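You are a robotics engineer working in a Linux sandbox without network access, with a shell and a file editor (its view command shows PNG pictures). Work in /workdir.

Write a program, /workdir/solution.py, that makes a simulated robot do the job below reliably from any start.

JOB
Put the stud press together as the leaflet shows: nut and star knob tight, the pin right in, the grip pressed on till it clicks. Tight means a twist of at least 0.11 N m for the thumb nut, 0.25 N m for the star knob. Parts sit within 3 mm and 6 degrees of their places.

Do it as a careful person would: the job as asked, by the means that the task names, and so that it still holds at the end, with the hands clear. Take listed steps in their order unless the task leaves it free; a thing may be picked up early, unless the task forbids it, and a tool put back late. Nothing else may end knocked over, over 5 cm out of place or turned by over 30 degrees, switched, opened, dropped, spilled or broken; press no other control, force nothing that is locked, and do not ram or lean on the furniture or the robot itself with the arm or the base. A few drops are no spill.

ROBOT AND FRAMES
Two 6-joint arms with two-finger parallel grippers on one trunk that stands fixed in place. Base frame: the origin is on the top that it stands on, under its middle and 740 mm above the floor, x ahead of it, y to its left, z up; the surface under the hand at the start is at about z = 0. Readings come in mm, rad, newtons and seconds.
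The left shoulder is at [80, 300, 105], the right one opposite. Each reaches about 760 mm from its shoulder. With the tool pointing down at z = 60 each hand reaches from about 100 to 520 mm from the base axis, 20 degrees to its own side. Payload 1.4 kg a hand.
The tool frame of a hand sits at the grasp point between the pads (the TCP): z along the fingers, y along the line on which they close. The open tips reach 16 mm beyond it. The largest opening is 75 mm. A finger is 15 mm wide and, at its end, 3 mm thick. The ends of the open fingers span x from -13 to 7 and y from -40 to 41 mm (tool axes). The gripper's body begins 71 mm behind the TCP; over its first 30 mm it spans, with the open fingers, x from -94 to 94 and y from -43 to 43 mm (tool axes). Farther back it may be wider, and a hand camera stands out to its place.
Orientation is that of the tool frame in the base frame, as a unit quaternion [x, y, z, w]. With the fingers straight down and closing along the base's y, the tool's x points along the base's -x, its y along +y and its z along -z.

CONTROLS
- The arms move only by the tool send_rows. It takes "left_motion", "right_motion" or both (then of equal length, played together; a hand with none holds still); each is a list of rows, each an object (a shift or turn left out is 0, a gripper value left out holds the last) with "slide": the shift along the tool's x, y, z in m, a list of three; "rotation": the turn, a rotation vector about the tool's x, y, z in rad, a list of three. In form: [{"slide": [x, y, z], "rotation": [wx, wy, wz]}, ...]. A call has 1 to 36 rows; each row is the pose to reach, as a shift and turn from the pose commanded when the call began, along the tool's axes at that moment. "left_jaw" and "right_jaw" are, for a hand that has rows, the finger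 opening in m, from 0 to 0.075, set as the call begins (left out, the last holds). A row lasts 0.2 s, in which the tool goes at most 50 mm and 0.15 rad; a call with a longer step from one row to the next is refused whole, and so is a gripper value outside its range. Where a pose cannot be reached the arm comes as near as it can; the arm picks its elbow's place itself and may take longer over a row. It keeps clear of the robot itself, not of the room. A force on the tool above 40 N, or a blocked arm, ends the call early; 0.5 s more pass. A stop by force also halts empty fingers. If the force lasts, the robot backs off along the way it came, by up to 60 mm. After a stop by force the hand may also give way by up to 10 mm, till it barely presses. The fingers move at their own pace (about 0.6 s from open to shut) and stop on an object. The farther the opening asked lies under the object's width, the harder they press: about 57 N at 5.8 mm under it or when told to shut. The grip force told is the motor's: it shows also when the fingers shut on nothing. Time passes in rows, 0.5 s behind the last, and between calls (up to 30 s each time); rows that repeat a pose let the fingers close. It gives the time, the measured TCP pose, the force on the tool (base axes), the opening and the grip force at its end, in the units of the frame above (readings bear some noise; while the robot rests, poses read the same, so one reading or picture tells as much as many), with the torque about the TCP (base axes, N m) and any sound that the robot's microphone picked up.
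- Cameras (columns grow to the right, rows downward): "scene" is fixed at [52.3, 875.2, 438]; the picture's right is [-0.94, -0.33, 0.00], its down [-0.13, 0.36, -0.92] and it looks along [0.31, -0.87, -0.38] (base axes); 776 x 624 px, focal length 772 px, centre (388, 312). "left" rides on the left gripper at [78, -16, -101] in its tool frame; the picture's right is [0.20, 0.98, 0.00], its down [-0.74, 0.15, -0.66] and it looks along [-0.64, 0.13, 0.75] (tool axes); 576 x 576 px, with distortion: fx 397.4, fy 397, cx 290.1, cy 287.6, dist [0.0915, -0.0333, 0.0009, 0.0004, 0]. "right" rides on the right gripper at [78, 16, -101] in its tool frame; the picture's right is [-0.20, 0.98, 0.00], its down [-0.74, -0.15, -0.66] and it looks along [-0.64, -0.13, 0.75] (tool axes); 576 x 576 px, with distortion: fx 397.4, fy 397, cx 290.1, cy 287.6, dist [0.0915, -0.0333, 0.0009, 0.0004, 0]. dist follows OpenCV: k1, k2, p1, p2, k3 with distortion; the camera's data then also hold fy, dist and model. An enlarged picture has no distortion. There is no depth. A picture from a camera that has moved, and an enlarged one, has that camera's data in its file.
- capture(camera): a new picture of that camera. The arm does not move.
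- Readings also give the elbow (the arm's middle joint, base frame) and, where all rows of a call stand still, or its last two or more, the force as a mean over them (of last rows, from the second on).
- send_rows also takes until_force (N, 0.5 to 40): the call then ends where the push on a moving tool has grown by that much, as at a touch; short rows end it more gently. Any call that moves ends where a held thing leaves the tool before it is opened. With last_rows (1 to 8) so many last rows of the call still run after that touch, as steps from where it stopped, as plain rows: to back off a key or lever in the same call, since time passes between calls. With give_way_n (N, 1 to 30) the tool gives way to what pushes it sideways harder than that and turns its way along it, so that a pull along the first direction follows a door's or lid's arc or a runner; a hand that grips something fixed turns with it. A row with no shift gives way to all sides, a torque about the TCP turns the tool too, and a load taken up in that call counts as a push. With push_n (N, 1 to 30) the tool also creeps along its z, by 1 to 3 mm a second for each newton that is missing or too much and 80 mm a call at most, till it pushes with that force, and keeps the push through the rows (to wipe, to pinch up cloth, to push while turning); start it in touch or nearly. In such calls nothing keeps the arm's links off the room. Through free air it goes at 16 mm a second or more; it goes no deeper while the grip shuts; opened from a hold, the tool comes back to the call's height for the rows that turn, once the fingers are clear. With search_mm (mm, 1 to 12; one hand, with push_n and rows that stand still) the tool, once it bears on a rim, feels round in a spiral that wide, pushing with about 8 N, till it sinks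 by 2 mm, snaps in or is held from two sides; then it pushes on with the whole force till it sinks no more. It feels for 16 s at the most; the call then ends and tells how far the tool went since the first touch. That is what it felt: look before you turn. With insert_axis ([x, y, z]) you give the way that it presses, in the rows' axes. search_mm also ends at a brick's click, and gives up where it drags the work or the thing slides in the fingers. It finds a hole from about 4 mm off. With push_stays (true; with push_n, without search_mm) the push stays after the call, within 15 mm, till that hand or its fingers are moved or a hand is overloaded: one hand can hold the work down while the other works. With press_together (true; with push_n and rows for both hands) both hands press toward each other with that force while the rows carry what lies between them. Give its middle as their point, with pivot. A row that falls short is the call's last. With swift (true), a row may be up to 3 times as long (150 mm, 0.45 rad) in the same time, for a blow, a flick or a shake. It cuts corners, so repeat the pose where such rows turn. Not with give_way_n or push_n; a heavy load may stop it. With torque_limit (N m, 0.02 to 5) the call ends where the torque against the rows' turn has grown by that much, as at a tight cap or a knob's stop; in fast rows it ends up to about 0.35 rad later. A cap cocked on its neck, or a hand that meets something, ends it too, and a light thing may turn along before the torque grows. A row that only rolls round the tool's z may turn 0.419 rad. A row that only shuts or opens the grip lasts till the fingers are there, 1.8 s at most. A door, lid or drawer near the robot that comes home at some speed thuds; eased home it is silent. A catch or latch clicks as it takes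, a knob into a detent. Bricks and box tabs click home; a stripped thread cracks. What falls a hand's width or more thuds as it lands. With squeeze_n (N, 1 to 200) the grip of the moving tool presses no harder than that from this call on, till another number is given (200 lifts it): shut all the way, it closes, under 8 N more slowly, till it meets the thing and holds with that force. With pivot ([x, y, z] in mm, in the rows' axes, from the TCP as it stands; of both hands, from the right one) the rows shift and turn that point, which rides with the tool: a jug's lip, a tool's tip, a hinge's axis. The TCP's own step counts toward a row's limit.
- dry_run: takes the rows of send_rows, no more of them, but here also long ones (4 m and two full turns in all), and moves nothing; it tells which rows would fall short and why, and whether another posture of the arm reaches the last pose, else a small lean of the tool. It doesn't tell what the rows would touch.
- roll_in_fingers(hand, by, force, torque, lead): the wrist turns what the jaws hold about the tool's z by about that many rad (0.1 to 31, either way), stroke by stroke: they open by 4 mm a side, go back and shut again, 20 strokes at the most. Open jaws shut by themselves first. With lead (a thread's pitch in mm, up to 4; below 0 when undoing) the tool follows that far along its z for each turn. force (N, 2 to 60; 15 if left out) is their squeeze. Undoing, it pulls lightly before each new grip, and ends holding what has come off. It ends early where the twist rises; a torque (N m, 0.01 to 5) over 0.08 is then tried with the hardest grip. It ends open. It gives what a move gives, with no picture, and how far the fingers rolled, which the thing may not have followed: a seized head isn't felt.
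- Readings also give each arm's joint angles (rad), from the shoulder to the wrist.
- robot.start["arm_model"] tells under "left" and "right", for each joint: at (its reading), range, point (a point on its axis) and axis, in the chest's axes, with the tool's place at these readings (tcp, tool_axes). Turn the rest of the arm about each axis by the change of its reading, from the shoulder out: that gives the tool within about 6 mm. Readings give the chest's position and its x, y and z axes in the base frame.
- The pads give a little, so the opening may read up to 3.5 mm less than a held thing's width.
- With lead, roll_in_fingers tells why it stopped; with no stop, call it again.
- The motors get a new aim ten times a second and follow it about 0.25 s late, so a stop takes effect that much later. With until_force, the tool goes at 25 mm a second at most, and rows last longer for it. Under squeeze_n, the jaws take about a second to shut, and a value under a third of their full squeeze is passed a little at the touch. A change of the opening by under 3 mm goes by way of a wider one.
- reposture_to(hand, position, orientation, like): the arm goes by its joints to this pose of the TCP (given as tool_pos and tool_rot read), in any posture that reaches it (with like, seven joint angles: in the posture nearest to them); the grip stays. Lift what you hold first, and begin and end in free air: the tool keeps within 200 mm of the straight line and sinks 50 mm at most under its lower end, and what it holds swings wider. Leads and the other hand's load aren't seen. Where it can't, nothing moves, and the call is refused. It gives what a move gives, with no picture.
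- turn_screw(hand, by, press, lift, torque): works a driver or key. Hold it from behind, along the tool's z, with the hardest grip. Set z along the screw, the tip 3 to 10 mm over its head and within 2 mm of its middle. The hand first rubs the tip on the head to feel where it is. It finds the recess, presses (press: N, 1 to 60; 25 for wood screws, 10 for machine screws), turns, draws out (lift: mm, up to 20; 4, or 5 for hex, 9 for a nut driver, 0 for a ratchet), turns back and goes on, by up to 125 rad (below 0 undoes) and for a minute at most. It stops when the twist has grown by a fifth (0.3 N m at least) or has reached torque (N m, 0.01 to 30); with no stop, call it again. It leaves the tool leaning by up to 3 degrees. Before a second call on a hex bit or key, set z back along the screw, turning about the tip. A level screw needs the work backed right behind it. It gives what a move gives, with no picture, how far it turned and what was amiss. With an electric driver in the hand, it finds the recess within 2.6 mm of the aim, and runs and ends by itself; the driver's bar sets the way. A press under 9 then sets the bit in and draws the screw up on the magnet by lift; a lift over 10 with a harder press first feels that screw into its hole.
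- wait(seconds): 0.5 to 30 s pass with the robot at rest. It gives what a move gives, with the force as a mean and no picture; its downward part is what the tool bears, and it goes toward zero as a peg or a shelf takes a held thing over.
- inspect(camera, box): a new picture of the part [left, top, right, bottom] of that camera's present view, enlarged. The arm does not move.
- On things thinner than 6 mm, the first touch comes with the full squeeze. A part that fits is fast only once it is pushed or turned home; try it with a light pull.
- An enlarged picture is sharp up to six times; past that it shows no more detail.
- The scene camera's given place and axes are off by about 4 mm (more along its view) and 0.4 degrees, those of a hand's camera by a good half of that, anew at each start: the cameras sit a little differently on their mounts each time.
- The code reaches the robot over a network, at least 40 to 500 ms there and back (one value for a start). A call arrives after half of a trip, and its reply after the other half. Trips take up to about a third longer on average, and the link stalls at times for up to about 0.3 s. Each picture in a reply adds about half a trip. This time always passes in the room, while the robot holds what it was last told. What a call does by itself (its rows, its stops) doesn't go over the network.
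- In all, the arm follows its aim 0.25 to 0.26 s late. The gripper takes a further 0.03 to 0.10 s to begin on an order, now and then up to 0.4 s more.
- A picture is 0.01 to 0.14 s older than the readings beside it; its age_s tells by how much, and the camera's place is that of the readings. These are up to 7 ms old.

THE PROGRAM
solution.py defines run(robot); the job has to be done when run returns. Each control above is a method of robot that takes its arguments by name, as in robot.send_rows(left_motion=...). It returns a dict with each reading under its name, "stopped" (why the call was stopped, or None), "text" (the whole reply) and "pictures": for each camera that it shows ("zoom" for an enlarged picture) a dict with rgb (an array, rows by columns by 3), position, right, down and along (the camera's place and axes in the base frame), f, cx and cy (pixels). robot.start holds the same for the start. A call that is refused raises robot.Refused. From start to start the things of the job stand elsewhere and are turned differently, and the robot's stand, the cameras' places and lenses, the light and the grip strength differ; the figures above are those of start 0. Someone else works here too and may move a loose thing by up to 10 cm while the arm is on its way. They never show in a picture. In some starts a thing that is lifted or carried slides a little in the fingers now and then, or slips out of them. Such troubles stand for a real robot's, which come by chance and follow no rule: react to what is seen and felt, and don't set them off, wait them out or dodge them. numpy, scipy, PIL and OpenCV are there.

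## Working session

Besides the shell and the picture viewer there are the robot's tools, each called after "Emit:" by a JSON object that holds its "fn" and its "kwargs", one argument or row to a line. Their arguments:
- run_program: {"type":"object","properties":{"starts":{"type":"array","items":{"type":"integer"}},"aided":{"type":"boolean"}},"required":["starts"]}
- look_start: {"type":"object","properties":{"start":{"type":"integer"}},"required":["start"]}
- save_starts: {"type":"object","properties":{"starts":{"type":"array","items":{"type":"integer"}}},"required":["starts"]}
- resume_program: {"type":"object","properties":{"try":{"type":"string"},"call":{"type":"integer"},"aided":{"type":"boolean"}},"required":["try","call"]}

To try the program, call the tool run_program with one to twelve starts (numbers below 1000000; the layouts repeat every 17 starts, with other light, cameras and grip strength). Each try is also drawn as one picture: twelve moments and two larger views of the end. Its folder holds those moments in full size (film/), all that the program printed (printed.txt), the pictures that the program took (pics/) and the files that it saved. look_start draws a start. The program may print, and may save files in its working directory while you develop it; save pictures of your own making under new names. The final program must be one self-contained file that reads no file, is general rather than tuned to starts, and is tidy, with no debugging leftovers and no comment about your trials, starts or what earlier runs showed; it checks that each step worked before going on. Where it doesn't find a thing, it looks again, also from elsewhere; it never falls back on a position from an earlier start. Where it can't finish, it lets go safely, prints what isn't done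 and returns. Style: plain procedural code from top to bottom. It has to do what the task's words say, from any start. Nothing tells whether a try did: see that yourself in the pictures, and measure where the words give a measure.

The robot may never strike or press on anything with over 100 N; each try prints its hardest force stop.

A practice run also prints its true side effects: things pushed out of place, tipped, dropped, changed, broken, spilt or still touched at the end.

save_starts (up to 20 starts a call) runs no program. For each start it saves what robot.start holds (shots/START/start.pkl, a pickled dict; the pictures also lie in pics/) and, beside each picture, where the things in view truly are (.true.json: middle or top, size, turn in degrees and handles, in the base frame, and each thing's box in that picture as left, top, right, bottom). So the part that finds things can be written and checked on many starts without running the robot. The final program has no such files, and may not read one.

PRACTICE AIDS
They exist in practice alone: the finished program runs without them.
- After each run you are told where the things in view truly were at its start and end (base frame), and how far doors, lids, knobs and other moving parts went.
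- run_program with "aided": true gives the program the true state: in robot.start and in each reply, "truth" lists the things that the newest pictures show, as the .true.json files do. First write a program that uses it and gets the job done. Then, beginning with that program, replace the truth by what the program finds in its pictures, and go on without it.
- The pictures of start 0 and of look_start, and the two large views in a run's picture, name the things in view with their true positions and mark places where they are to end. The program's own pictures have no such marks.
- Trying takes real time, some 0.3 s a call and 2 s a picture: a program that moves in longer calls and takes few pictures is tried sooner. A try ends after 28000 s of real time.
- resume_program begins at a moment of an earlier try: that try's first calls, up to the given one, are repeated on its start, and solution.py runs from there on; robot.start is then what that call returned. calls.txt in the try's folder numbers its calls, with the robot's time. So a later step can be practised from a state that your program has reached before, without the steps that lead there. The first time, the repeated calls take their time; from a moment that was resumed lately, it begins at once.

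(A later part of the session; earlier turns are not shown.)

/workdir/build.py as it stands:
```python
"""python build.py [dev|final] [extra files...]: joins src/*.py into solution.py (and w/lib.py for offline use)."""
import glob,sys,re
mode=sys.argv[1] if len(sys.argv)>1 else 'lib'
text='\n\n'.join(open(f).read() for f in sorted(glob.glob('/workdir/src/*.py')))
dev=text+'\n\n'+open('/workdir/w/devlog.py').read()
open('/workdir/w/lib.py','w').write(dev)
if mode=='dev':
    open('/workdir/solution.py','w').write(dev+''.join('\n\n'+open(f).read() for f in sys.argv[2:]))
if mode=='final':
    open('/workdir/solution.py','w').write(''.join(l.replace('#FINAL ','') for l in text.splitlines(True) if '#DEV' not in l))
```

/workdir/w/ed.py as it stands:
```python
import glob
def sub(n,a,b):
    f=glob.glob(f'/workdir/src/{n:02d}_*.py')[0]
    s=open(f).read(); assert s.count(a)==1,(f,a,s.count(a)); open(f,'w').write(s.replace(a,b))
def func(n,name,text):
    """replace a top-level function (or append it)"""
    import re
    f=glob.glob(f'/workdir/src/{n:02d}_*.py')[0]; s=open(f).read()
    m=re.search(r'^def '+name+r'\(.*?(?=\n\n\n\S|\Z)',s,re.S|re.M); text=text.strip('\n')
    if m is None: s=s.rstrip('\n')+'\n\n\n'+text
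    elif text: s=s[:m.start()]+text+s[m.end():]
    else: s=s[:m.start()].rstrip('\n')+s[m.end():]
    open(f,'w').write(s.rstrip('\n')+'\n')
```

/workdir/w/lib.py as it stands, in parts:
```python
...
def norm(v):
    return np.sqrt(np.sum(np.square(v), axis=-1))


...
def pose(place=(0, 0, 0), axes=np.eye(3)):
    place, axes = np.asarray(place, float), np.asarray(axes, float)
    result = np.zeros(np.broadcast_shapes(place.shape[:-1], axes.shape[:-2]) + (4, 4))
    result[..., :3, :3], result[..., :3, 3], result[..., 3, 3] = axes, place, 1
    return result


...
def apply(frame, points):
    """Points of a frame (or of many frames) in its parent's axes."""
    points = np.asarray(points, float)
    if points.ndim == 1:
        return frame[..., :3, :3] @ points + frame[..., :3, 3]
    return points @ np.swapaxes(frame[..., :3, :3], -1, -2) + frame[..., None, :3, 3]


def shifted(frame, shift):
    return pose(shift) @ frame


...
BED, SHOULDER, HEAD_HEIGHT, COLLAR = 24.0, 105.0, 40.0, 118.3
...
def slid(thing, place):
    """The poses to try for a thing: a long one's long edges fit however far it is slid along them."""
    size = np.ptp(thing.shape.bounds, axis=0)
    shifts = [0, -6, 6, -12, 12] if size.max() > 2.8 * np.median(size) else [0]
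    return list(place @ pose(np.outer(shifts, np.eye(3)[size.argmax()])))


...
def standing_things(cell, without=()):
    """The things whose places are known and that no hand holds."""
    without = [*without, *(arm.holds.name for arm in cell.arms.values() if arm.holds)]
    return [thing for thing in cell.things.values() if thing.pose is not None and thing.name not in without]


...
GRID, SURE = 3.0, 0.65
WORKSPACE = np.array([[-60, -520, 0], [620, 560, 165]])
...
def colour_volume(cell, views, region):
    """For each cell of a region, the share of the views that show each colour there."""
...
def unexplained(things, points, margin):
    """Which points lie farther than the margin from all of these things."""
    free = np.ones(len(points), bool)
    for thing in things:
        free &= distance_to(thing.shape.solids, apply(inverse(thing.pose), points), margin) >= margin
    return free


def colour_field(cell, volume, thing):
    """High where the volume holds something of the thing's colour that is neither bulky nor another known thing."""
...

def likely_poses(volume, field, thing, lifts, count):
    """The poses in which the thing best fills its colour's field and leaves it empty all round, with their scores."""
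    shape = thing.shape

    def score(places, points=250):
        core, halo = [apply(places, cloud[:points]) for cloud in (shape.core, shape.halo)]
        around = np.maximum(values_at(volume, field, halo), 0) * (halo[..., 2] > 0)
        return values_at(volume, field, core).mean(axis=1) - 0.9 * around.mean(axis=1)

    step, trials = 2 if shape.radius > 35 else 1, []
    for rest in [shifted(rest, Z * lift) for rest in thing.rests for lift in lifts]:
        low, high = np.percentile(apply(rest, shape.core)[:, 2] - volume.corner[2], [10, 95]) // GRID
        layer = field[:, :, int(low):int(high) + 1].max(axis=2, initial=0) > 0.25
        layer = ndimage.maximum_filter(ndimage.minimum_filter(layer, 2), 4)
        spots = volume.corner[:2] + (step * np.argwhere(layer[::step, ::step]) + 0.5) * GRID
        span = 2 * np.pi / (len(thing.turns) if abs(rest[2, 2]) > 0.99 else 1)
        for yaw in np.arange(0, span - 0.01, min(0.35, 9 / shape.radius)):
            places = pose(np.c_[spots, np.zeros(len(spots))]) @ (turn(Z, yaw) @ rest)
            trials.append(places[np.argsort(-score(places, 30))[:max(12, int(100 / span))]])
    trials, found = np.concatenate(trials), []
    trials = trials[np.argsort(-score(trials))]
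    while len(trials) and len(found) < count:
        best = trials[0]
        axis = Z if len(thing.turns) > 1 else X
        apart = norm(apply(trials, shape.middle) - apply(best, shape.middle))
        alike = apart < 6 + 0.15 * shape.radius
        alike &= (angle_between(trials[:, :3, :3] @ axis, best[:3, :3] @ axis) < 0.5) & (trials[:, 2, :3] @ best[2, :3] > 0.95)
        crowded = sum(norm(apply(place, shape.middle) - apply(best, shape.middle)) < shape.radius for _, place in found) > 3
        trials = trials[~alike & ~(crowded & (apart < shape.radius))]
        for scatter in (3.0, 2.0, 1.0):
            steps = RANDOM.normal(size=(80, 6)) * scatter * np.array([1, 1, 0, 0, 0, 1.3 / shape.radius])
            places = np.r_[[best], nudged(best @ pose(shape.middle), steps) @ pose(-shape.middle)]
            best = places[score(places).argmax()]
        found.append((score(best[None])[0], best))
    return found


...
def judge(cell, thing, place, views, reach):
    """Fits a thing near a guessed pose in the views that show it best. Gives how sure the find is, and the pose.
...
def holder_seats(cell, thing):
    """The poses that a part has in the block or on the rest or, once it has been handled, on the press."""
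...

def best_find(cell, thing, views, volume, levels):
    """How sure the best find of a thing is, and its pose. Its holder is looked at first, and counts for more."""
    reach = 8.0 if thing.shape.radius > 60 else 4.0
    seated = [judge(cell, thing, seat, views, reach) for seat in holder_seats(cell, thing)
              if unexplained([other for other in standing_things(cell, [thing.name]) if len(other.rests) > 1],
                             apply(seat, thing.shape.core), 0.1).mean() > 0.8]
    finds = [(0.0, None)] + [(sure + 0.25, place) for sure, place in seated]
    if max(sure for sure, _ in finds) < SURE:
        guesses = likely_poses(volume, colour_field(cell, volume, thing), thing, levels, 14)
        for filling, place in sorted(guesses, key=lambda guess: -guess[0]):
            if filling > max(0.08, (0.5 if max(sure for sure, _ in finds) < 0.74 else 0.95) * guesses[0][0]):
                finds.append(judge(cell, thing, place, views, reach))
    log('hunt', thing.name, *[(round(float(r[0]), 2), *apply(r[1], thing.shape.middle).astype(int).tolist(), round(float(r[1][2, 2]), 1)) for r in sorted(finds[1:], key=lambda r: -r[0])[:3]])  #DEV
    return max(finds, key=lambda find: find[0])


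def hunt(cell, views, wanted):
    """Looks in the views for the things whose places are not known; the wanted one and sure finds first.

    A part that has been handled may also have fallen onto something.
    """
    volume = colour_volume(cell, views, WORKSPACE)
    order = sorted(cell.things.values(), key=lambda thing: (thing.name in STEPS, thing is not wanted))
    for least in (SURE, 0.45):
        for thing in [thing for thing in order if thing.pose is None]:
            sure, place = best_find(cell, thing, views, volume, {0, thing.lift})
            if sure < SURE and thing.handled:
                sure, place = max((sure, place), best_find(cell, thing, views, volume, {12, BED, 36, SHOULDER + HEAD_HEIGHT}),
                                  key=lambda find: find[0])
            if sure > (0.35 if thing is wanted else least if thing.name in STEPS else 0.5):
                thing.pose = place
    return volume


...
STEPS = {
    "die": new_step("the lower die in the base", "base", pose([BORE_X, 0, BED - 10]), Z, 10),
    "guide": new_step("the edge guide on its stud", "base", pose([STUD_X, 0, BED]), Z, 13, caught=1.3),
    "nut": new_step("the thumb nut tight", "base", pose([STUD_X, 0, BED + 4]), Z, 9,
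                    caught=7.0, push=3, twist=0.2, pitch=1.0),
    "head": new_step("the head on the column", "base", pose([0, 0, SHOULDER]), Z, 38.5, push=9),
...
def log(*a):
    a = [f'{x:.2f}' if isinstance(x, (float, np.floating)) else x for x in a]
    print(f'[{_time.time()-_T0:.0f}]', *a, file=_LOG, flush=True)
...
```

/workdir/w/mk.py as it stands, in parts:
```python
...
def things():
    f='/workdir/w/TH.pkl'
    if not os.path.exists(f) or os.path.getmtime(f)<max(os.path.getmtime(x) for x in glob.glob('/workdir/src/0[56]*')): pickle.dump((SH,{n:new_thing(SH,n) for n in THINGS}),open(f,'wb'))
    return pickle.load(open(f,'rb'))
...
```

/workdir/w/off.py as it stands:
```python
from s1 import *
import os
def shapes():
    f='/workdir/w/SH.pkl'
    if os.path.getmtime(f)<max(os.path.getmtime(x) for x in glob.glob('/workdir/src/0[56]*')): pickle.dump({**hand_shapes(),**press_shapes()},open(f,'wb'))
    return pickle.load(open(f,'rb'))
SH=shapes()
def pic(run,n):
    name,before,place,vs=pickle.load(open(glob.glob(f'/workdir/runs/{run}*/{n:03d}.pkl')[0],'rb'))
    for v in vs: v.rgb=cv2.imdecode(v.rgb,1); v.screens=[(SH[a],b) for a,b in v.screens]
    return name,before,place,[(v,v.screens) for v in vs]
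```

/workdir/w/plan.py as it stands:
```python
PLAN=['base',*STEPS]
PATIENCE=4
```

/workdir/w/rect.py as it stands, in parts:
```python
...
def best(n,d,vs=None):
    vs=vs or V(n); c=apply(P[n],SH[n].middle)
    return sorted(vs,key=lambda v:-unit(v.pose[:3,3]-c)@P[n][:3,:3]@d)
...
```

View /workdir/w/m.png

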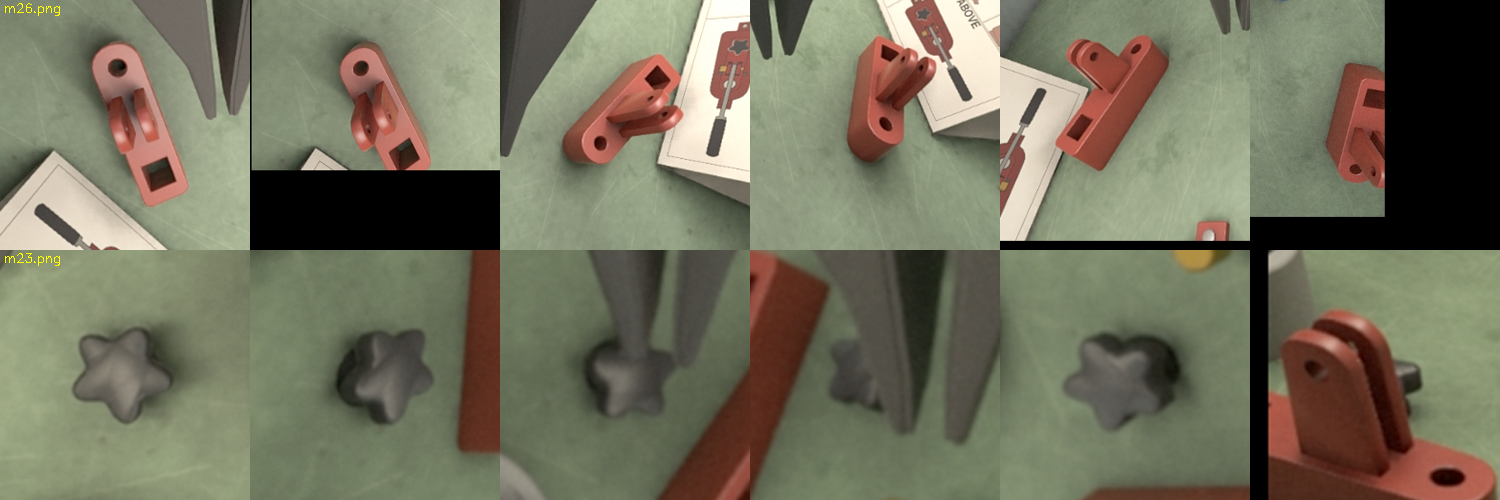

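```bash
cd /workdir/w && python3 - <<'E'
from ed import *
sub(9,"def likely_poses(volume, field, thing, lifts, count):","def likely_poses(volume, field, thing, rests, count):")
sub(9,"    for rest in [shifted(rest, Z * lift) for rest in thing.rests for lift in lifts]:\n","    for rest in rests:\n")
sub(9,'''        crowded = sum(norm(apply(place, shape.middle) - apply(best, shape.middle)) < shape.radius for _, place in found) > 3
        trials = trials[~alike & ~(crowded & (apart < shape.radius))]
''','''        crowded = sum(norm(apply(place, shape.middle) - apply(best, shape.middle)) < shape.radius
                      for _, place in found if abs(place[2, 2] - best[2, 2]) < 0.4) > 2
        trials = trials[~alike & ~(crowded & (apart < shape.radius) & (abs(trials[:, 2, 2] - best[2, 2]) < 0.4))]
''')
func(9,'best_find','''
def best_find(cell, thing, views, volume):
    """How sure the best find of a thing is, and its pose.

    It is looked for in its holder, which counts for more, then upright, then lying anyhow and, if it may have
    fallen there, on top of other things.
    """
    reach = 8.0 if thing.shape.radius > 60 else 4.0
    parts = [other for other in standing_things(cell, [thing.name]) if other.name in STEPS]
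    seated = [judge(cell, thing, seat, views, reach) for seat in holder_seats(cell, thing)
              if unexplained(parts, apply(seat, thing.shape.core), 0.1).mean() > 0.8]
    finds = [(0.0, None)] + [(sure + 0.25, place) for sure, place in seated]
    stages = [(thing.rests[:1], [0]), (thing.rests, {0, thing.lift}), (thing.rests, [12, BED, 36, SHOULDER + HEAD_HEIGHT])]
    for rests, lifts in stages[1:] if thing.handled else stages[:1 + (thing.name in STEPS)]:
        if max(sure for sure, _ in finds) < SURE:
            rests = [shifted(rest, Z * lift) for rest in rests for lift in lifts]
            guesses = likely_poses(volume, colour_field(cell, volume, thing), thing, rests, 24 if len(rests) > 1 else 14)
            for filling, place in sorted(guesses, key=lambda guess: -guess[0]):
                if filling > max(0.08, (0.5 if max(sure for sure, _ in finds) < 0.74 else 0.95) * guesses[0][0]):
                    finds.append(judge(cell, thing, place, views, reach))
                    if finds[-1][0] > 0.45:
                        finds += [judge(cell, thing, guess, views, reach) for guess in slid(thing, finds[-1][1])[1:]]
    log('hunt', thing.name, *[(round(float(r[0]), 2), *apply(r[1], thing.shape.middle).astype(int).tolist(), round(float(r[1][2, 2]), 1)) for r in sorted(finds[1:], key=lambda r: -r[0])[:3]])  #DEV
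    return max(finds, key=lambda find: find[0])
''')
func(9,'hunt','''
def hunt(cell, views, wanted):
    """Looks in the views for the things whose places are not known: the holders, the wanted part and sure finds first."""
    volume = colour_volume(cell, views, WORKSPACE)
    order = sorted(cell.things.values(), key=lambda thing: (thing.name in STEPS, thing is not wanted))
    for least in (SURE, 0.5):
        for thing in [thing for thing in order if thing.pose is None]:
            sure, place = best_find(cell, thing, views, volume)
            if sure > (0.35 if thing is wanted else least if thing.name in STEPS else 0.5):
                thing.pose = place
    return volume
''')
E
cd .. && python3 build.py lib && cd w && (timeout 570 python3 mk.py 26 3 8 12 2 > mk1.log 2>&1 & timeout 570 python3 mk.py 23 4 10 13 18 > mk2.log 2>&1; wait); cat mk1.log mk2.log | grep -v calib | sed 's/) (.*//; s/^\[[0-9]*\] hunt //' | tr -d ',(' | tr '\n' ';' | sed 's/LAYOUT\([^;]*\);/LAYOUT\1\n/g'
```

```text
base 0.79 350 -36 27 1.0);block 1.01 393 169 18 1.0);rest 0.7 228 -237 6 1.0;head 0.96 466 -261 25 1.0;lever 1.06 199 -233 16 0.0);grip 1.06 257 -247 22 -0.0;ram 0.94 393 169 66 1.0);knob 0.79 193 14 14 1.0;guide 0.85 206 -50 6 1.0;spring 0.76 426 -89 12 1.0;nut 0.71 243 164 15 1.0;die 0.9 402 213 40 1.0;pin 0.81 245 99 28 1.0;LAYOUT 26 missing [] [-738. -714. -678.] 25803
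base 0.75 299 -87 27 1.0);block 0.9 286 73 18 1.0;rest 0.6 210 -367 6 1.0;head 0.81 230 -164 25 1.0;lever 0.94 187 -386 15 0.0);grip 1.05 236 -352 22 -0.0;ram 0.9 286 73 66 1.0);knob 0.75 170 7 14 1.0;guide 0.85 168 137 6 1.0);spring 0.73 338 248 12 1.0;nut 0.76 107 -110 14 1.0;die 0.84 296 117 40 1.0;pin 0.81 221 50 7 0.1;LAYOUT 3 missing [] [-690. -714. -720.] 31939
base 0.81 290 112 27 1.0);block 1.0 408 230 17 1.0);rest 0.7 134 -98 6 1.0;head 0.92 324 -249 25 1.0;lever 1.07 107 -110 16 0.0);grip 1.12 163 -90 22 -0.0;ram 0.83 409 231 66 1.0);knob 0.84 180 130 13 1.0;guide 0.96 450 384 6 1.0;spring 0.76 217 32 12 1.0;nut 0.83 163 257 15 1.0;die 0.87 412 275 40 1.0;pin 0.81 377 194 34 1.0;LAYOUT 8 missing [] [-684. -714. -534.] 19922
base 0.76 345 -89 27 1.0);block 0.93 301 76 18 1.0);rest 0.67 224 -306 6 1.0;head 0.88 430 -221 25 1.0;lever 1.0 204 -327 15 -0.0);grip 1.13 248 -287 22 0.0;ram 0.96 302 76 66 1.0);knob 0.74 255 -113 13 1.0;guide 0.87 452 52 6 1.0);spring 0.69 326 -285 12 1.0;nut 0.72 100 -72 14 1.0;die 0.81 282 117 40 1.0;pin 1.0 321 36 34 1.0);LAYOUT 12 missing [] [-738. -714. -720.] 27911
base 0.76 341 12 27 1.0);block 0.95 365 197 18 1.0);rest 0.66 362 -231 6 1.0;head 0.94 463 42 25 1.0;lever 1.05 339 -249 16 -0.0);grip 1.06 389 -216 22 -0.0;ram 0.95 365 198 66 1.0);knob 0.76 284 -130 13 1.0;guide 0.9 205 -102 6 1.0;spring 0.76 288 267 12 1.0;nut 0.77 212 73 14 1.0;die 0.81 362 243 39 1.0;pin 0.72 347 93 36 1.0;LAYOUT 2 missing [] [-732. -714. -636.] 25604
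base 0.77 243 -41 27 1.0;block 0.91 345 68 17 1.0);rest 0.65 269 -265 5 1.0;head 0.87 90 -136 25 1.0;lever 1.02 248 -285 15 0.0);grip 1.07 295 -248 22 -0.0;ram 0.86 346 68 66 1.0);knob 0.77 85 -59 14 1.0;guide 0.76 346 -112 6 1.0);spring 0.61 194 254 12 -1.0;nut 0.77 -1 119 15 1.0;die 0.75 358 112 40 1.0;pin 0.76 151 -20 28 1.0;spring 0.62 194 254 12 1.0;LAYOUT 23 missing [] [-636. -714. -690.] 33905
base 0.76 287 61 27 1.0);block 0.96 347 290 17 1.0);rest 0.72 233 -119 6 1.0;head 0.98 91 -30 25 1.0;lever 1.07 204 -125 15 -0.0);grip 1.11 263 -117 22 -0.0;ram 0.98 347 291 66 1.0);knob 0.83 164 114 14 1.0;guide 0.83 391 111 6 1.0;spring 0.7 405 -198 12 1.0;nut 0.75 156 228 14 1.0;die 0.77 325 330 39 1.0;pin 0.8 217 50 29 1.0;LAYOUT 4 missing [] [-678. -714. -582.] 25425
base 0.78 295 -37 27 1.0);block 0.97 314 151 17 1.0;rest 0.71 209 -259 6 1.0;head 0.97 388 -39 25 1.0;lever 1.05 181 -263 16 -0.0);grip 1.04 240 -259 22 -0.0;ram 1.01 314 151 66 1.0);knob 0.81 183 -39 13 1.0;guide 0.85 229 226 6 1.0);spring 0.72 334 -185 12 1.0;nut 0.67 100 -15 14 1.0;die 0.84 314 196 40 1.0;pin 0.85 450 202 28 1.0;LAYOUT 10 missing [] [-690. -714. -684.] 31201
base 0.78 250 -34 27 1.0);block 1.01 377 98 17 1.0);rest 0.69 207 -276 6 1.0;head 0.97 138 -60 25 1.0);lever 0.98 185 -295 15 -0.0);grip 1.14 233 -260 22 -0.0;ram 0.81 377 99 66 1.0);knob 0.79 159 44 14 1.0;guide 0.82 223 293 6 1.0);spring 0.75 267 -173 12 1.0;nut 0.72 162 191 14 1.0;die 0.75 374 144 39 1.0;pin 0.79 330 2 28 1.0;LAYOUT 13 missing [] [-642. -714. -678.] 29588
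base 0.82 350 111 27 1.0);block 0.91 326 288 18 1.0);rest 0.7 234 -87 6 1.0;head 0.96 420 -55 25 1.0;lever 1.03 209 -101 15 0.0);grip 1.13 263 -76 22 -0.0;ram 0.98 326 289 66 1.0);knob 0.81 259 128 13 1.0;guide 0.86 234 222 6 1.0);spring 0.74 203 136 12 1.0;nut 0.83 174 304 14 1.0;die 0.76 315 332 39 1.0;pin 0.83 400 240 28 1.0;LAYOUT 18 missing [] [-738. -714. -540.] 21207
```

```bash
cd /workdir/w && (timeout 560 python3 mock.py 0,13 > o1.txt 2>&1 & timeout 560 python3 mock.py 2,8 > o2.txt 2>&1; wait); tail -n 12 o1.txt o2.txt | cut -c1-200; cd .. && python3 build.py dev w/plan.py
```

```text
==> o1.txt <==
The press is put together.
LAYOUT 0 unfitted [] calls 446 pics 193 t 1514 cpu 84
The press is put together.
LAYOUT 13 unfitted [] calls 487 pics 185 t 1595 cpu 129

==> o2.txt <==
The press is put together.
LAYOUT 2 unfitted [] calls 488 pics 210 t 1604 cpu 76
The press is put together.
LAYOUT 8 unfitted [] calls 454 pics 206 t 1522 cpu 66
```

Emit:
{"fn": "run_program", "kwargs": {
  "starts": [19,20,21,24,25,27,29,30,31,33,35,40]
}}

```text
start 19: the program ran to its end; ended at 3011 s after 1160 calls; force stops 0; side effects: none; picture: runs/017_start19/film.png
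truly, at the start (base frame, mm): lower die middle [372.0, 244.0, 37.0], turned -86.0 degrees; edge guide middle [220.0, -93.0, 10.0], turned -110.0 degrees; press head middle [472.0, 44.0, 48.0], turned 105.0 degrees; return spring middle [298.0, 268.0, 13.0], turned 85.0 degrees; press ram middle [375.0, 199.0, 58.0], turned -86.0 degrees; press lever middle [354.0, -252.0, 16.0], turned 29.0 degrees; thumb nut middle [222.0, 75.0, 12.0], turned -35.0 degrees; star knob middle [293.0, -129.0, 13.0], turned 166.0 degrees; lever grip middle [400.0, -217.0, 23.0], turned 29.0 degrees; lever rest middle [374.0, -231.0, 9.0], turned -61.0 degrees; parts block middle [375.0, 199.0, 18.0], turned -86.0 degrees; letter s type middle [375.0, 483.0, 24.0], turned -90.0 degrees; figure four type middle [375.0, 525.0, 24.0], turned 90.0 degrees; type stick middle [375.0, 525.0, 9.0], turned -90.0 degrees; letter l type middle [280.0, 525.0, 24.0], turned -90.0 degrees; type stick middle [280.0, 525.0, 9.0], turned -90.0 degrees
truly, at the end (base frame, mm): lower die middle [350.0, -48.0, 25.0], turned 81.0 degrees; edge guide middle [350.0, -6.0, 34.0], turned -91.0 degrees; press head middle [350.0, -2.0, 153.0], turned -90.0 degrees; return spring middle [349.0, -47.0, 158.0], turned 63.0 degrees; press ram middle [350.0, -47.0, 125.0], turned -92.0 degrees; press lever middle [349.0, -85.0, 198.0], turned -90.0 degrees; pivot pin middle [346.0, -11.0, 190.0], turned 90.0 degrees; thumb nut middle [350.0, -3.0, 40.0], turned -34.0 degrees; star knob middle [348.0, 41.0, 157.0], turned 161.0 degrees; lever grip middle [347.0, -168.0, 211.0], turned -6.0 degrees; lever rest middle [373.0, -231.0, 9.0], turned -61.0 degrees; parts block middle [375.0, 199.0, 18.0], turned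 -86.0 degrees; letter l type middle [280.0, 525.0, 24.0], turned -90.0 degrees; letter s type middle [375.0, 483.0, 24.0], turned -90.0 degrees; type stick middle [280.0, 525.0, 9.0], turned -90.0 degrees; figure four type middle [375.0, 525.0, 24.0], turned 90.0 degrees
The press is put together.

start 20: the program ran to its end; ended at 2187 s after 909 calls; force stops 0; side effects: none; picture: runs/017_start20/film.png
truly, at the start (base frame, mm): lower die middle [299.0, 117.0, 37.0], turned -103.0 degrees; edge guide middle [175.0, 147.0, 10.0], turned -109.0 degrees; press head middle [232.0, -164.0, 48.0], turned 107.0 degrees; return spring middle [341.0, 248.0, 13.0], turned 108.0 degrees; press ram middle [289.0, 74.0, 58.0], turned -103.0 degrees; press lever middle [193.0, -389.0, 16.0], turned 28.0 degrees; pivot pin middle [231.0, 48.0, 6.0], turned 63.0 degrees; thumb nut middle [110.0, -110.0, 12.0], turned -19.0 degrees; star knob middle [175.0, 9.0, 13.0], turned 17.0 degrees; lever grip middle [239.0, -353.0, 23.0], turned 28.0 degrees; letter s type middle [325.0, 383.0, 24.0], turned -90.0 degrees; figure four type middle [325.0, 425.0, 24.0], turned 90.0 degrees; type stick middle [325.0, 425.0, 9.0], turned -90.0 degrees; lever rest middle [212.0, -368.0, 9.0], turned -62.0 degrees; type stick middle [230.0, 425.0, 9.0], turned -90.0 degrees; parts block middle [289.0, 74.0, 18.0], turned -103.0 degrees
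truly, at the end (base frame, mm): lower die middle [300.0, -148.0, 25.0], turned -76.0 degrees; edge guide middle [300.0, -105.0, 34.0], turned -90.0 degrees; press head middle [300.0, -102.0, 153.0], turned -90.0 degrees; return spring middle [300.0, -147.0, 158.0], turned 127.0 degrees; press ram middle [300.0, -147.0, 125.0], turned -106.0 degrees; press lever middle [299.0, -185.0, 198.0], turned -91.0 degrees; pivot pin middle [295.0, -111.0, 190.0], turned 90.0 degrees; thumb nut middle [300.0, -103.0, 40.0], turned -58.0 degrees; star knob middle [301.0, -59.0, 157.0], turned 49.0 degrees; lever grip middle [299.0, -268.0, 211.0], turned -5.0 degrees; lever rest middle [212.0, -368.0, 9.0], turned -62.0 degrees; letter l type middle [230.0, 425.0, 24.0], turned -90.0 degrees; letter s type middle [325.0, 383.0, 24.0], turned -90.0 degrees; type stick middle [230.0, 425.0, 9.0], turned -90.0 degrees; figure four type middle [325.0, 425.0, 24.0], turned 90.0 degrees; letter z type middle [230.0, 467.0, 24.0], turned -90.0 degrees
The press is put together.

start 21: the program ran to its end; ended at 1288 s after 459 calls; force stops 0; side effects: press head is still touched; picture: runs/017_start21/film.png
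truly, at the start (base frame, mm): lower die middle [340.0, 331.0, 37.0], turned -61.0 degrees; edge guide middle [408.0, 103.0, 10.0], turned 109.0 degrees; press head middle [105.0, -29.0, 48.0], turned 69.0 degrees; return spring middle [419.0, -197.0, 13.0], turned -43.0 degrees; press ram middle [361.0, 292.0, 58.0], turned -61.0 degrees; press lever middle [220.0, -130.0, 16.0], turned 2.0 degrees; pivot pin middle [231.0, 51.0, 22.0], turned 173.0 degrees; thumb nut middle [170.0, 229.0, 12.0], turned 118.0 degrees; star knob middle [178.0, 114.0, 13.0], turned -93.0 degrees; lever grip middle [277.0, -118.0, 23.0], turned 2.0 degrees; parts block middle [361.0, 292.0, 18.0], turned -61.0 degrees; lever rest middle [247.0, -119.0, 9.0], turned -88.0 degrees; type stick middle [325.0, 575.0, 9.0], turned -90.0 degrees; press leaflet middle [572.0, -39.0, 133.0], turned -90.0 degrees; letter l type middle [230.0, 575.0, 24.0], turned -90.0 degrees; letter t type middle [325.0, 617.0, 24.0], turned -90.0 degrees
truly, at the end (base frame, mm): lower die middle [300.0, 2.0, 25.0], turned 85.0 degrees; edge guide middle [299.0, 45.0, 34.0], turned -90.0 degrees; press head middle [220.0, 292.0, 136.0], turned 174.0 degrees; return spring middle [419.0, -197.0, 13.0], turned -43.0 degrees; press ram middle [361.0, 292.0, 58.0], turned -61.0 degrees; press lever middle [220.0, -130.0, 16.0], turned 2.0 degrees; pivot pin middle [231.0, 51.0, 22.0], turned 173.0 degrees; thumb nut middle [300.0, 47.0, 40.0], turned 7.0 degrees; star knob middle [178.0, 114.0, 13.0], turned -93.0 degrees; lever grip middle [277.0, -118.0, 23.0], turned 2.0 degrees; parts block middle [361.0, 292.0, 18.0], turned -61.0 degrees; lever rest middle [247.0, -119.0, 9.0], turned -88.0 degrees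; letter s type middle [325.0, 533.0, 24.0], turned -90.0 degrees; type stick middle [230.0, 575.0, 9.0], turned -90.0 degrees; type stick middle [325.0, 575.0, 9.0], turned -90.0 degrees; letter z type middle [230.0, 617.0, 24.0], turned -90.0 degrees
Trouble: the left arm fell short: stopped in row 4 (left hand): the arm was blocked; the commanded pose is now the measured one
Trouble: the left arm fell short: stopped in row 17 (left hand): the arm was blocked; the commanded pose is now the measured one
Trouble: the left arm fell short: stopped in row 16 (left hand): the arm was blocked; the commanded pose is now the measured one
Trouble: the left arm fell short: stopped in row 14 (left hand): the arm was blocked; the commanded pose is now the measured one
Trouble: something is in the left hand's way
Trouble: the left arm fell short: stopped in row 17 (left hand): the arm was blocked; the commanded pose is now the measured one
Trouble: the left arm fell short: stopped in row 19 (left hand): the arm was blocked; the commanded pose is now the measured one
Trouble: the left arm fell short: stopped in row 18 (left hand): the arm was blocked; the commanded pose is now the measured one
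Trouble: the left arm fell short: stopped in row 17 (left hand): the arm was blocked; the commanded pose is now the measured one
Trouble: the left arm fell short: stopped in row 21 (left hand): the arm was blocked; the commanded pose is now the measured one
Trouble: the left arm fell short: stopped in row 18 (left hand): the arm was blocked; the commanded pose is now the measured one
Trouble: the left arm fell short: stopped in row 18 (left hand): the arm was blocked; the commanded pose is now the measured one
Trouble: the left arm fell short: stopped in row 19 (left hand): the arm was blocked; the commanded pose is now the measured one
Trouble: the left arm fell short: stopped in row 26 (left hand): the arm was blocked; the commanded pose is now the measured one
Trouble: the left arm fell short: stopped in row 22 (left hand): the arm was blocked; the commanded pose is now the measured one
Trouble: the left arm fell short: stopped in row 19 (left hand): the arm was blocked; the commanded pose is now the measured one
Not done: the head on the column, the star knob tight, the spring over the bore, the ram through the spring, the lever in its fork, the pin right in, the grip clicked on.

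start 24: the program ran to its end; ended at 2787 s after 1025 calls; force stops 0; side effects: none; picture: runs/017_start24/film.png
truly, at the start (base frame, mm): lower die middle [298.0, 217.0, 37.0], turned -63.0 degrees; edge guide middle [460.0, 62.0, 10.0], turned -72.0 degrees; press head middle [143.0, -199.0, 48.0], turned 86.0 degrees; return spring middle [427.0, -90.0, 13.0], turned -3.0 degrees; press ram middle [318.0, 177.0, 58.0], turned -63.0 degrees; press lever middle [221.0, -293.0, 16.0], turned -9.0 degrees; pivot pin middle [478.0, -39.0, 22.0], turned 102.0 degrees; thumb nut middle [181.0, 152.0, 12.0], turned 34.0 degrees; star knob middle [198.0, -49.0, 13.0], turned -164.0 degrees; lever grip middle [279.0, -292.0, 23.0], turned -9.0 degrees; letter s type middle [375.0, 433.0, 24.0], turned -90.0 degrees; parts block middle [318.0, 177.0, 18.0], turned -63.0 degrees; lever rest middle [249.0, -288.0, 9.0], turned -99.0 degrees; figure four type middle [375.0, 475.0, 24.0], turned 90.0 degrees; type stick middle [375.0, 475.0, 9.0], turned -90.0 degrees; type stick middle [280.0, 475.0, 9.0], turned -90.0 degrees
truly, at the end (base frame, mm): lower die middle [350.0, -98.0, 25.0], turned -18.0 degrees; edge guide middle [349.0, -55.0, 34.0], turned -90.0 degrees; press head middle [350.0, -52.0, 153.0], turned -90.0 degrees; return spring middle [350.0, -97.0, 158.0], turned -49.0 degrees; press ram middle [350.0, -97.0, 125.0], turned -75.0 degrees; press lever middle [349.0, -136.0, 198.0], turned -90.0 degrees; pivot pin middle [344.0, -61.0, 190.0], turned -91.0 degrees; thumb nut middle [350.0, -53.0, 40.0], turned 42.0 degrees; star knob middle [350.0, -12.0, 157.0], turned -95.0 degrees; lever grip middle [348.0, -218.0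, 211.0], turned -1.0 degrees; lever rest middle [248.0, -288.0, 9.0], turned -98.0 degrees; parts block middle [318.0, 177.0, 18.0], turned -63.0 degrees
Trouble: the pin slipped out of the fingers
The press is put together.

start 25: the program did not end by itself; ended at 193 s after 80 calls; force stops 0; side effects: none; picture: runs/017_start25/film.png
truly, at the start (base frame, mm): lower die middle [425.0, 276.0, 37.0], turned -95.0 degrees; edge guide middle [472.0, 387.0, 10.0], turned -152.0 degrees; press head middle [333.0, -248.0, 48.0], turned 143.0 degrees; return spring middle [228.0, 34.0, 13.0], turned 40.0 degrees; press ram middle [421.0, 231.0, 58.0], turned -95.0 degrees; press lever middle [121.0, -113.0, 16.0], turned 14.0 degrees; pivot pin middle [388.0, 194.0, 28.0], turned -106.0 degrees; thumb nut middle [175.0, 258.0, 12.0], turned -51.0 degrees; star knob middle [190.0, 133.0, 13.0], turned 161.0 degrees; lever grip middle [174.0, -90.0, 23.0], turned 14.0 degrees; parts block middle [421.0, 231.0, 18.0], turned -95.0 degrees; press leaflet middle [577.0, 116.0, 133.0], turned -92.0 degrees; lever rest middle [145.0, -97.0, 9.0], turned -76.0 degrees
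truly, at the end (base frame, mm): lower die middle [425.0, 276.0, 37.0], turned -95.0 degrees; edge guide middle [472.0, 387.0, 10.0], turned -152.0 degrees; press head middle [333.0, -248.0, 48.0], turned 143.0 degrees; return spring middle [228.0, 34.0, 13.0], turned 40.0 degrees; press ram middle [421.0, 231.0, 58.0], turned -95.0 degrees; press lever middle [121.0, -113.0, 16.0], turned 14.0 degrees; pivot pin middle [388.0, 194.0, 28.0], turned -106.0 degrees; thumb nut middle [175.0, 258.0, 12.0], turned -51.0 degrees; star knob middle [190.0, 133.0, 13.0], turned 161.0 degrees; lever grip middle [174.0, -90.0, 23.0], turned 14.0 degrees; parts block middle [421.0, 231.0, 18.0], turned -95.0 degrees; lever rest middle [145.0, -97.0, 9.0], turned -76.0 degrees; press leaflet middle [577.0, 116.0, 133.0], turned -92.0 degrees

start 27: the program did not end by itself; ended at 188 s after 80 calls; force stops 0; side effects: none; picture: runs/017_start27/film.png
truly, at the start (base frame, mm): lower die middle [320.0, 197.0, 37.0], turned -90.0 degrees; edge guide middle [230.0, 235.0, 10.0], turned -60.0 degrees; press head middle [394.0, -39.0, 48.0], turned -96.0 degrees; return spring middle [341.0, -185.0, 13.0], turned 162.0 degrees; press ram middle [320.0, 152.0, 58.0], turned -90.0 degrees; press lever middle [190.0, -269.0, 16.0], turned -2.0 degrees; pivot pin middle [455.0, 203.0, 22.0], turned -83.0 degrees; thumb nut middle [106.0, -16.0, 12.0], turned 100.0 degrees; star knob middle [190.0, -41.0, 13.0], turned -98.0 degrees; lever grip middle [247.0, -261.0, 23.0], turned -2.0 degrees; letter s type middle [325.0, 433.0, 24.0], turned -90.0 degrees; parts block middle [320.0, 152.0, 18.0], turned -90.0 degrees; lever rest middle [217.0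, -260.0, 9.0], turned -92.0 degrees; type stick middle [325.0, 475.0, 9.0], turned -90.0 degrees; press leaflet middle [567.0, -132.0, 133.0], turned -86.0 degrees; type stick middle [230.0, 475.0, 9.0], turned -90.0 degrees
truly, at the end (base frame, mm): edge guide middle [230.0, 235.0, 10.0], turned -60.0 degrees; press head middle [394.0, -39.0, 48.0], turned -96.0 degrees; return spring middle [341.0, -185.0, 13.0], turned 162.0 degrees; press ram middle [320.0, 152.0, 58.0], turned -90.0 degrees; press lever middle [190.0, -269.0, 16.0], turned -2.0 degrees; thumb nut middle [106.0, -16.0, 12.0], turned 100.0 degrees; star knob middle [190.0, -41.0, 13.0], turned -98.0 degrees; lever grip middle [247.0, -261.0, 23.0], turned -2.0 degrees; lever rest middle [217.0, -260.0, 9.0], turned -92.0 degrees; letter s type middle [325.0, 433.0, 24.0], turned -90.0 degrees; parts block middle [320.0, 152.0, 18.0], turned -90.0 degrees; type stick middle [230.0, 475.0, 9.0], turned -90.0 degrees; type stick middle [325.0, 475.0, 9.0], turned -90.0 degrees; press leaflet middle [567.0, -132.0, 133.0], turned -86.0 degrees

start 29: the program ran to its end; ended at 2283 s after 888 calls; force stops 0; side effects: none; picture: runs/017_start29/film.png
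truly, at the start (base frame, mm): lower die middle [286.0, 119.0, 37.0], turned -63.0 degrees; edge guide middle [448.0, 52.0, 10.0], turned 31.0 degrees; press head middle [437.0, -218.0, 48.0], turned 159.0 degrees; return spring middle [334.0, -283.0, 13.0], turned -42.0 degrees; press ram middle [306.0, 79.0, 58.0], turned -63.0 degrees; press lever middle [217.0, -329.0, 16.0], turned 36.0 degrees; pivot pin middle [326.0, 39.0, 28.0], turned -63.0 degrees; thumb nut middle [106.0, -73.0, 12.0], turned -53.0 degrees; star knob middle [260.0, -111.0, 13.0], turned 151.0 degrees; lever grip middle [257.0, -287.0, 23.0], turned 36.0 degrees; letter s type middle [375.0, 383.0, 24.0], turned -90.0 degrees; figure four type middle [375.0, 425.0, 24.0], turned 90.0 degrees; type stick middle [375.0, 425.0, 9.0], turned -90.0 degrees; lever rest middle [233.0, -305.0, 9.0], turned -54.0 degrees; type stick middle [280.0, 425.0, 9.0], turned -90.0 degrees; parts block middle [306.0, 79.0, 18.0], turned -63.0 degrees
truly, at the end (base frame, mm): lower die middle [350.0, -148.0, 25.0], turned -45.0 degrees; edge guide middle [350.0, -106.0, 34.0], turned -87.0 degrees; press head middle [350.0, -102.0, 153.0], turned -90.0 degrees; return spring middle [351.0, -148.0, 158.0], turned 62.0 degrees; press ram middle [350.0, -148.0, 125.0], turned -90.0 degrees; press lever middle [349.0, -185.0, 198.0], turned -90.0 degrees; pivot pin middle [345.0, -111.0, 190.0], turned -90.0 degrees; thumb nut middle [350.0, -103.0, 40.0], turned -165.0 degrees; star knob middle [349.0, -58.0, 157.0], turned 121.0 degrees; lever grip middle [347.0, -268.0, 211.0], turned -2.0 degrees; lever rest middle [233.0, -306.0, 9.0], turned -53.0 degrees; type stick middle [280.0, 425.0, 9.0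], turned -90.0 degrees; letter s type middle [375.0, 383.0, 24.0], turned -90.0 degrees; type stick middle [375.0, 425.0, 9.0], turned -90.0 degrees; parts block middle [306.0, 79.0, 18.0], turned -63.0 degrees
The press is put together.

start 30: the program did not end by itself; ended at 207 s after 80 calls; force stops 0; side effects: none; picture: runs/017_start30/film.png
truly, at the start (base frame, mm): edge guide middle [217.0, 290.0, 10.0], turned 2.0 degrees; press head middle [138.0, -62.0, 48.0], turned 11.0 degrees; return spring middle [266.0, -177.0, 13.0], turned -131.0 degrees; press ram middle [379.0, 95.0, 58.0], turned -88.0 degrees; press lever middle [187.0, -301.0, 16.0], turned 30.0 degrees; pivot pin middle [331.0, -2.0, 22.0], turned 133.0 degrees; thumb nut middle [166.0, 189.0, 12.0], turned 155.0 degrees; star knob middle [162.0, 42.0, 13.0], turned 1.0 degrees; lever grip middle [232.0, -264.0, 23.0], turned 30.0 degrees; letter s type middle [275.0, 433.0, 24.0], turned -90.0 degrees; lever rest middle [206.0, -279.0, 9.0], turned -60.0 degrees; parts block middle [379.0, 95.0, 18.0], turned -88.0 degrees; type stick middle [275.0, 475.0, 9.0], turned -90.0 degrees; press leaflet middle [531.0, -66.0, 133.0], turned -90.0 degrees; type stick middle [180.0, 475.0, 9.0], turned -90.0 degrees; type leaflet middle [529.0, 690.0, 133.0], turned -90.0 degrees
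truly, at the end (base frame, mm): lower die middle [377.0, 140.0, 37.0], turned -88.0 degrees; edge guide middle [217.0, 290.0, 10.0], turned 2.0 degrees; press head middle [138.0, -62.0, 48.0], turned 11.0 degrees; return spring middle [266.0, -177.0, 13.0], turned -131.0 degrees; press ram middle [379.0, 95.0, 58.0], turned -88.0 degrees; press lever middle [187.0, -301.0, 16.0], turned 30.0 degrees; pivot pin middle [331.0, -2.0, 22.0], turned 133.0 degrees; thumb nut middle [166.0, 189.0, 12.0], turned 155.0 degrees; star knob middle [162.0, 42.0, 13.0], turned 1.0 degrees; lever grip middle [232.0, -264.0, 23.0], turned 30.0 degrees; lever rest middle [206.0, -279.0, 9.0], turned -60.0 degrees; letter s type middle [275.0, 433.0, 24.0], turned -90.0 degrees; type stick middle [180.0, 475.0, 9.0], turned -90.0 degrees; type stick middle [275.0, 475.0, 9.0], turned -90.0 degrees; parts block middle [379.0, 95.0, 18.0], turned -88.0 degrees; press leaflet middle [531.0, -66.0, 133.0], turned -90.0 degrees

start 31: the program ran to its end; ended at 2168 s after 816 calls; force stops 0; side effects: none; picture: runs/017_start31/film.png
truly, at the start (base frame, mm): edge guide middle [273.0, -175.0, 10.0], turned 2.0 degrees; press head middle [449.0, -277.0, 48.0], turned 149.0 degrees; return spring middle [455.0, -191.0, 13.0], turned -113.0 degrees; press ram middle [275.0, 118.0, 58.0], turned -84.0 degrees; press lever middle [180.0, -281.0, 16.0], turned 11.0 degrees; thumb nut middle [116.0, 95.0, 12.0], turned -30.0 degrees; star knob middle [155.0, 38.0, 13.0], turned 149.0 degrees; lever grip middle [235.0, -260.0, 23.0], turned 11.0 degrees; letter s type middle [375.0, 433.0, 24.0], turned -90.0 degrees; figure four type middle [375.0, 475.0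, 24.0], turned 90.0 degrees; type stick middle [375.0, 475.0, 9.0], turned -90.0 degrees; letter l type middle [280.0, 475.0, 24.0], turned -90.0 degrees; lever rest middle [206.0, -266.0, 9.0], turned -79.0 degrees; parts block middle [275.0, 118.0, 18.0], turned -84.0 degrees; type stick middle [280.0, 475.0, 9.0], turned -90.0 degrees; letter t type middle [375.0, 517.0, 24.0], turned -90.0 degrees
truly, at the end (base frame, mm): lower die middle [350.0, -98.0, 25.0], turned -43.0 degrees; edge guide middle [350.0, -55.0, 34.0], turned -91.0 degrees; press head middle [350.0, -52.0, 153.0], turned -90.0 degrees; press ram middle [350.0, -97.0, 125.0], turned -60.0 degrees; press lever middle [180.0, -281.0, 16.0], turned 11.0 degrees; pivot pin middle [369.0, 46.0, 22.0], turned 149.0 degrees; thumb nut middle [350.0, -53.0, 40.0], turned -102.0 degrees; star knob middle [349.0, -11.0, 158.0], turned -125.0 degrees; lever grip middle [235.0, -260.0, 23.0], turned 11.0 degrees; lever rest middle [206.0, -266.0, 9.0], turned -79.0 degrees; letter l type middle [280.0, 475.0, 24.0], turned -90.0 degrees; parts block middle [275.0, 117.0, 18.0], turned -84.0 degrees; type stick middle [280.0, 475.0, 9.0], turned -90.0 degrees; letter s type middle [375.0, 433.0, 24.0], turned -90.0 degrees; letter z type middle [280.0, 517.0, 24.0], turned -90.0 degrees; figure four type middle [375.0, 475.0, 24.0], turned 90.0 degrees
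Trouble: the head does not sit right
Trouble: the spring does not sit right
Trouble: the left arm fell short: it can go no farther
Trouble: the left arm fell short: it can go no farther
Trouble: the left arm fell short: it can go no farther
Trouble: the left arm fell short: it can go no farther
Not done: the lever in its fork, the pin right in, the grip clicked on.

start 33: the program ran to its end; ended at 2350 s after 956 calls; force stops 0; side effects: none; picture: runs/017_start33/film.png
truly, at the start (base frame, mm): lower die middle [416.0, 309.0, 37.0], turned -93.0 degrees; edge guide middle [442.0, 6.0, 10.0], turned 157.0 degrees; press head middle [96.0, -90.0, 48.0], turned 65.0 degrees; return spring middle [124.0, 37.0, 13.0], turned -125.0 degrees; press ram middle [414.0, 264.0, 58.0], turned -93.0 degrees; press lever middle [376.0, -129.0, 16.0], turned -37.0 degrees; pivot pin middle [436.0, 140.0, 22.0], turned 104.0 degrees; thumb nut middle [250.0, 306.0, 12.0], turned 75.0 degrees; star knob middle [217.0, 16.0, 13.0], turned -157.0 degrees; lever grip middle [428.0, -156.0, 23.0], turned -37.0 degrees; parts block middle [414.0, 264.0, 18.0], turned -93.0 degrees; lever rest middle [404.0, -138.0, 9.0], turned -127.0 degrees; letter s type middle [375.0, 533.0, 24.0], turned -90.0 degrees; letter l type middle [280.0, 575.0, 24.0], turned -90.0 degrees; type stick middle [280.0, 575.0, 9.0], turned -90.0 degrees; figure four type middle [375.0, 575.0, 24.0], turned 90.0 degrees
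truly, at the end (base frame, mm): lower die middle [350.0, 2.0, 25.0], turned 45.0 degrees; edge guide middle [351.0, 44.0, 34.0], turned -89.0 degrees; press head middle [351.0, 48.0, 153.0], turned -88.0 degrees; return spring middle [352.0, 2.0, 158.0], turned -148.0 degrees; press ram middle [353.0, 2.0, 125.0], turned -43.0 degrees; press lever middle [351.0, -36.0, 197.0], turned -89.0 degrees; pivot pin middle [347.0, 38.0, 190.0], turned 92.0 degrees; thumb nut middle [350.0, 47.0, 40.0], turned 33.0 degrees; star knob middle [349.0, 88.0, 158.0], turned -122.0 degrees; lever grip middle [351.0, -119.0, 210.0], turned -8.0 degrees; parts block middle [414.0, 263.0, 18.0], turned -93.0 degrees; lever rest middle [404.0, -138.0, 9.0], turned -127.0 degrees; letter s type middle [375.0, 533.0, 24.0], turned -90.0 degrees; letter l type middle [280.0, 575.0, 24.0], turned -90.0 degrees; type stick middle [280.0, 575.0, 9.0], turned -90.0 degrees; figure four type middle [375.0, 575.0, 24.0], turned 90.0 degrees
Trouble: the right arm fell short: it can go no farther
The press is put together.

start 35: the program did not end by itself; ended at 192 s after 80 calls; force stops 0; side effects: none; picture: runs/017_start35/film.png
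truly, at the start (base frame, mm): lower die middle [317.0, 334.0, 37.0], turned -75.0 degrees; edge guide middle [227.0, 226.0, 10.0], turned -9.0 degrees; press head middle [421.0, -53.0, 48.0], turned -105.0 degrees; return spring middle [205.0, 138.0, 13.0], turned 139.0 degrees; press ram middle [328.0, 290.0, 58.0], turned -75.0 degrees; press lever middle [214.0, -104.0, 16.0], turned 19.0 degrees; pivot pin middle [402.0, 242.0, 22.0], turned -22.0 degrees; thumb nut middle [177.0, 306.0, 12.0], turned -177.0 degrees; star knob middle [260.0, 131.0, 13.0], turned 177.0 degrees; lever grip middle [265.0, -76.0, 23.0], turned 19.0 degrees; parts block middle [328.0, 290.0, 18.0], turned -75.0 degrees; lever rest middle [237.0, -86.0, 9.0], turned -71.0 degrees; press leaflet middle [576.0, -41.0, 133.0], turned -92.0 degrees; figure four type middle [375.0, 625.0, 24.0], turned 90.0 degrees; type stick middle [375.0, 625.0, 9.0], turned -90.0 degrees; letter l type middle [280.0, 625.0, 24.0], turned -90.0 degrees
truly, at the end (base frame, mm): lower die middle [317.0, 334.0, 37.0], turned -75.0 degrees; edge guide middle [227.0, 226.0, 10.0], turned -9.0 degrees; press head middle [421.0, -53.0, 48.0], turned -105.0 degrees; return spring middle [205.0, 138.0, 13.0], turned 139.0 degrees; press ram middle [328.0, 290.0, 58.0], turned -75.0 degrees; press lever middle [214.0, -104.0, 16.0], turned 19.0 degrees; pivot pin middle [402.0, 242.0, 22.0], turned -22.0 degrees; thumb nut middle [177.0, 306.0, 12.0], turned -177.0 degrees; star knob middle [260.0, 131.0, 13.0], turned 177.0 degrees; lever grip middle [265.0, -76.0, 23.0], turned 19.0 degrees; parts block middle [328.0, 290.0, 18.0], turned -75.0 degrees; lever rest middle [237.0, -86.0, 9.0], turned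 -71.0 degrees; letter s type middle [375.0, 583.0, 24.0], turned -90.0 degrees; type stick middle [280.0, 625.0, 9.0], turned -90.0 degrees; figure four type middle [375.0, 625.0, 24.0], turned 90.0 degrees; type stick middle [375.0, 625.0, 9.0], turned -90.0 degrees

start 40: the program ran to its end; ended at 2492 s after 1090 calls; force stops 0; side effects: none; picture: runs/017_start40/film.png
truly, at the start (base frame, mm): lower die middle [365.0, 117.0, 37.0], turned -106.0 degrees; press head middle [99.0, -133.0, 48.0], turned -17.0 degrees; return spring middle [200.0, 258.0, 13.0], turned -113.0 degrees; press ram middle [353.0, 74.0, 58.0], turned -106.0 degrees; press lever middle [262.0, -284.0, 16.0], turned 33.0 degrees; pivot pin middle [159.0, -17.0, 22.0], turned -2.0 degrees; thumb nut middle [6.0, 122.0, 12.0], turned 99.0 degrees; star knob middle [95.0, -55.0, 13.0], turned 23.0 degrees; lever grip middle [305.0, -245.0, 23.0], turned 33.0 degrees; lever rest middle [279.0, -261.0, 9.0], turned -57.0 degrees; letter s type middle [275.0, 433.0, 24.0], turned -90.0 degrees; figure four type middle [275.0, 475.0, 24.0], turned 90.0 degrees; type stick middle [275.0, 475.0, 9.0], turned -90.0 degrees; parts block middle [353.0, 74.0, 18.0], turned -106.0 degrees; press leaflet middle [523.0, -71.0, 133.0], turned -91.0 degrees; letter t type middle [275.0, 517.0, 24.0], turned -90.0 degrees
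truly, at the end (base frame, mm): edge guide middle [250.0, -56.0, 34.0], turned -87.0 degrees; press head middle [250.0, -52.0, 153.0], turned -90.0 degrees; return spring middle [250.0, -97.0, 158.0], turned -109.0 degrees; press ram middle [250.0, -97.0, 125.0], turned -55.0 degrees; press lever middle [249.0, -135.0, 198.0], turned -90.0 degrees; pivot pin middle [244.0, -61.0, 190.0], turned -90.0 degrees; thumb nut middle [250.0, -53.0, 40.0], turned -174.0 degrees; star knob middle [251.0, -11.0, 157.0], turned -44.0 degrees; lever grip middle [249.0, -218.0, 211.0], turned -5.0 degrees; lever rest middle [280.0, -261.0, 9.0], turned -57.0 degrees; letter s type middle [275.0, 433.0, 24.0], turned -90.0 degrees; letter l type middle [180.0, 475.0, 24.0], turned -90.0 degrees; figure four type middle [275.0, 475.0, 24.0], turned 90.0 degrees; type stick middle [180.0, 475.0, 9.0], turned -90.0 degrees; type stick middle [275.0, 475.0, 9.0], turned -90.0 degrees; letter z type middle [180.0, 517.0, 24.0], turned -90.0 degrees
Trouble: the guide does not sit right
The press is put together.
```

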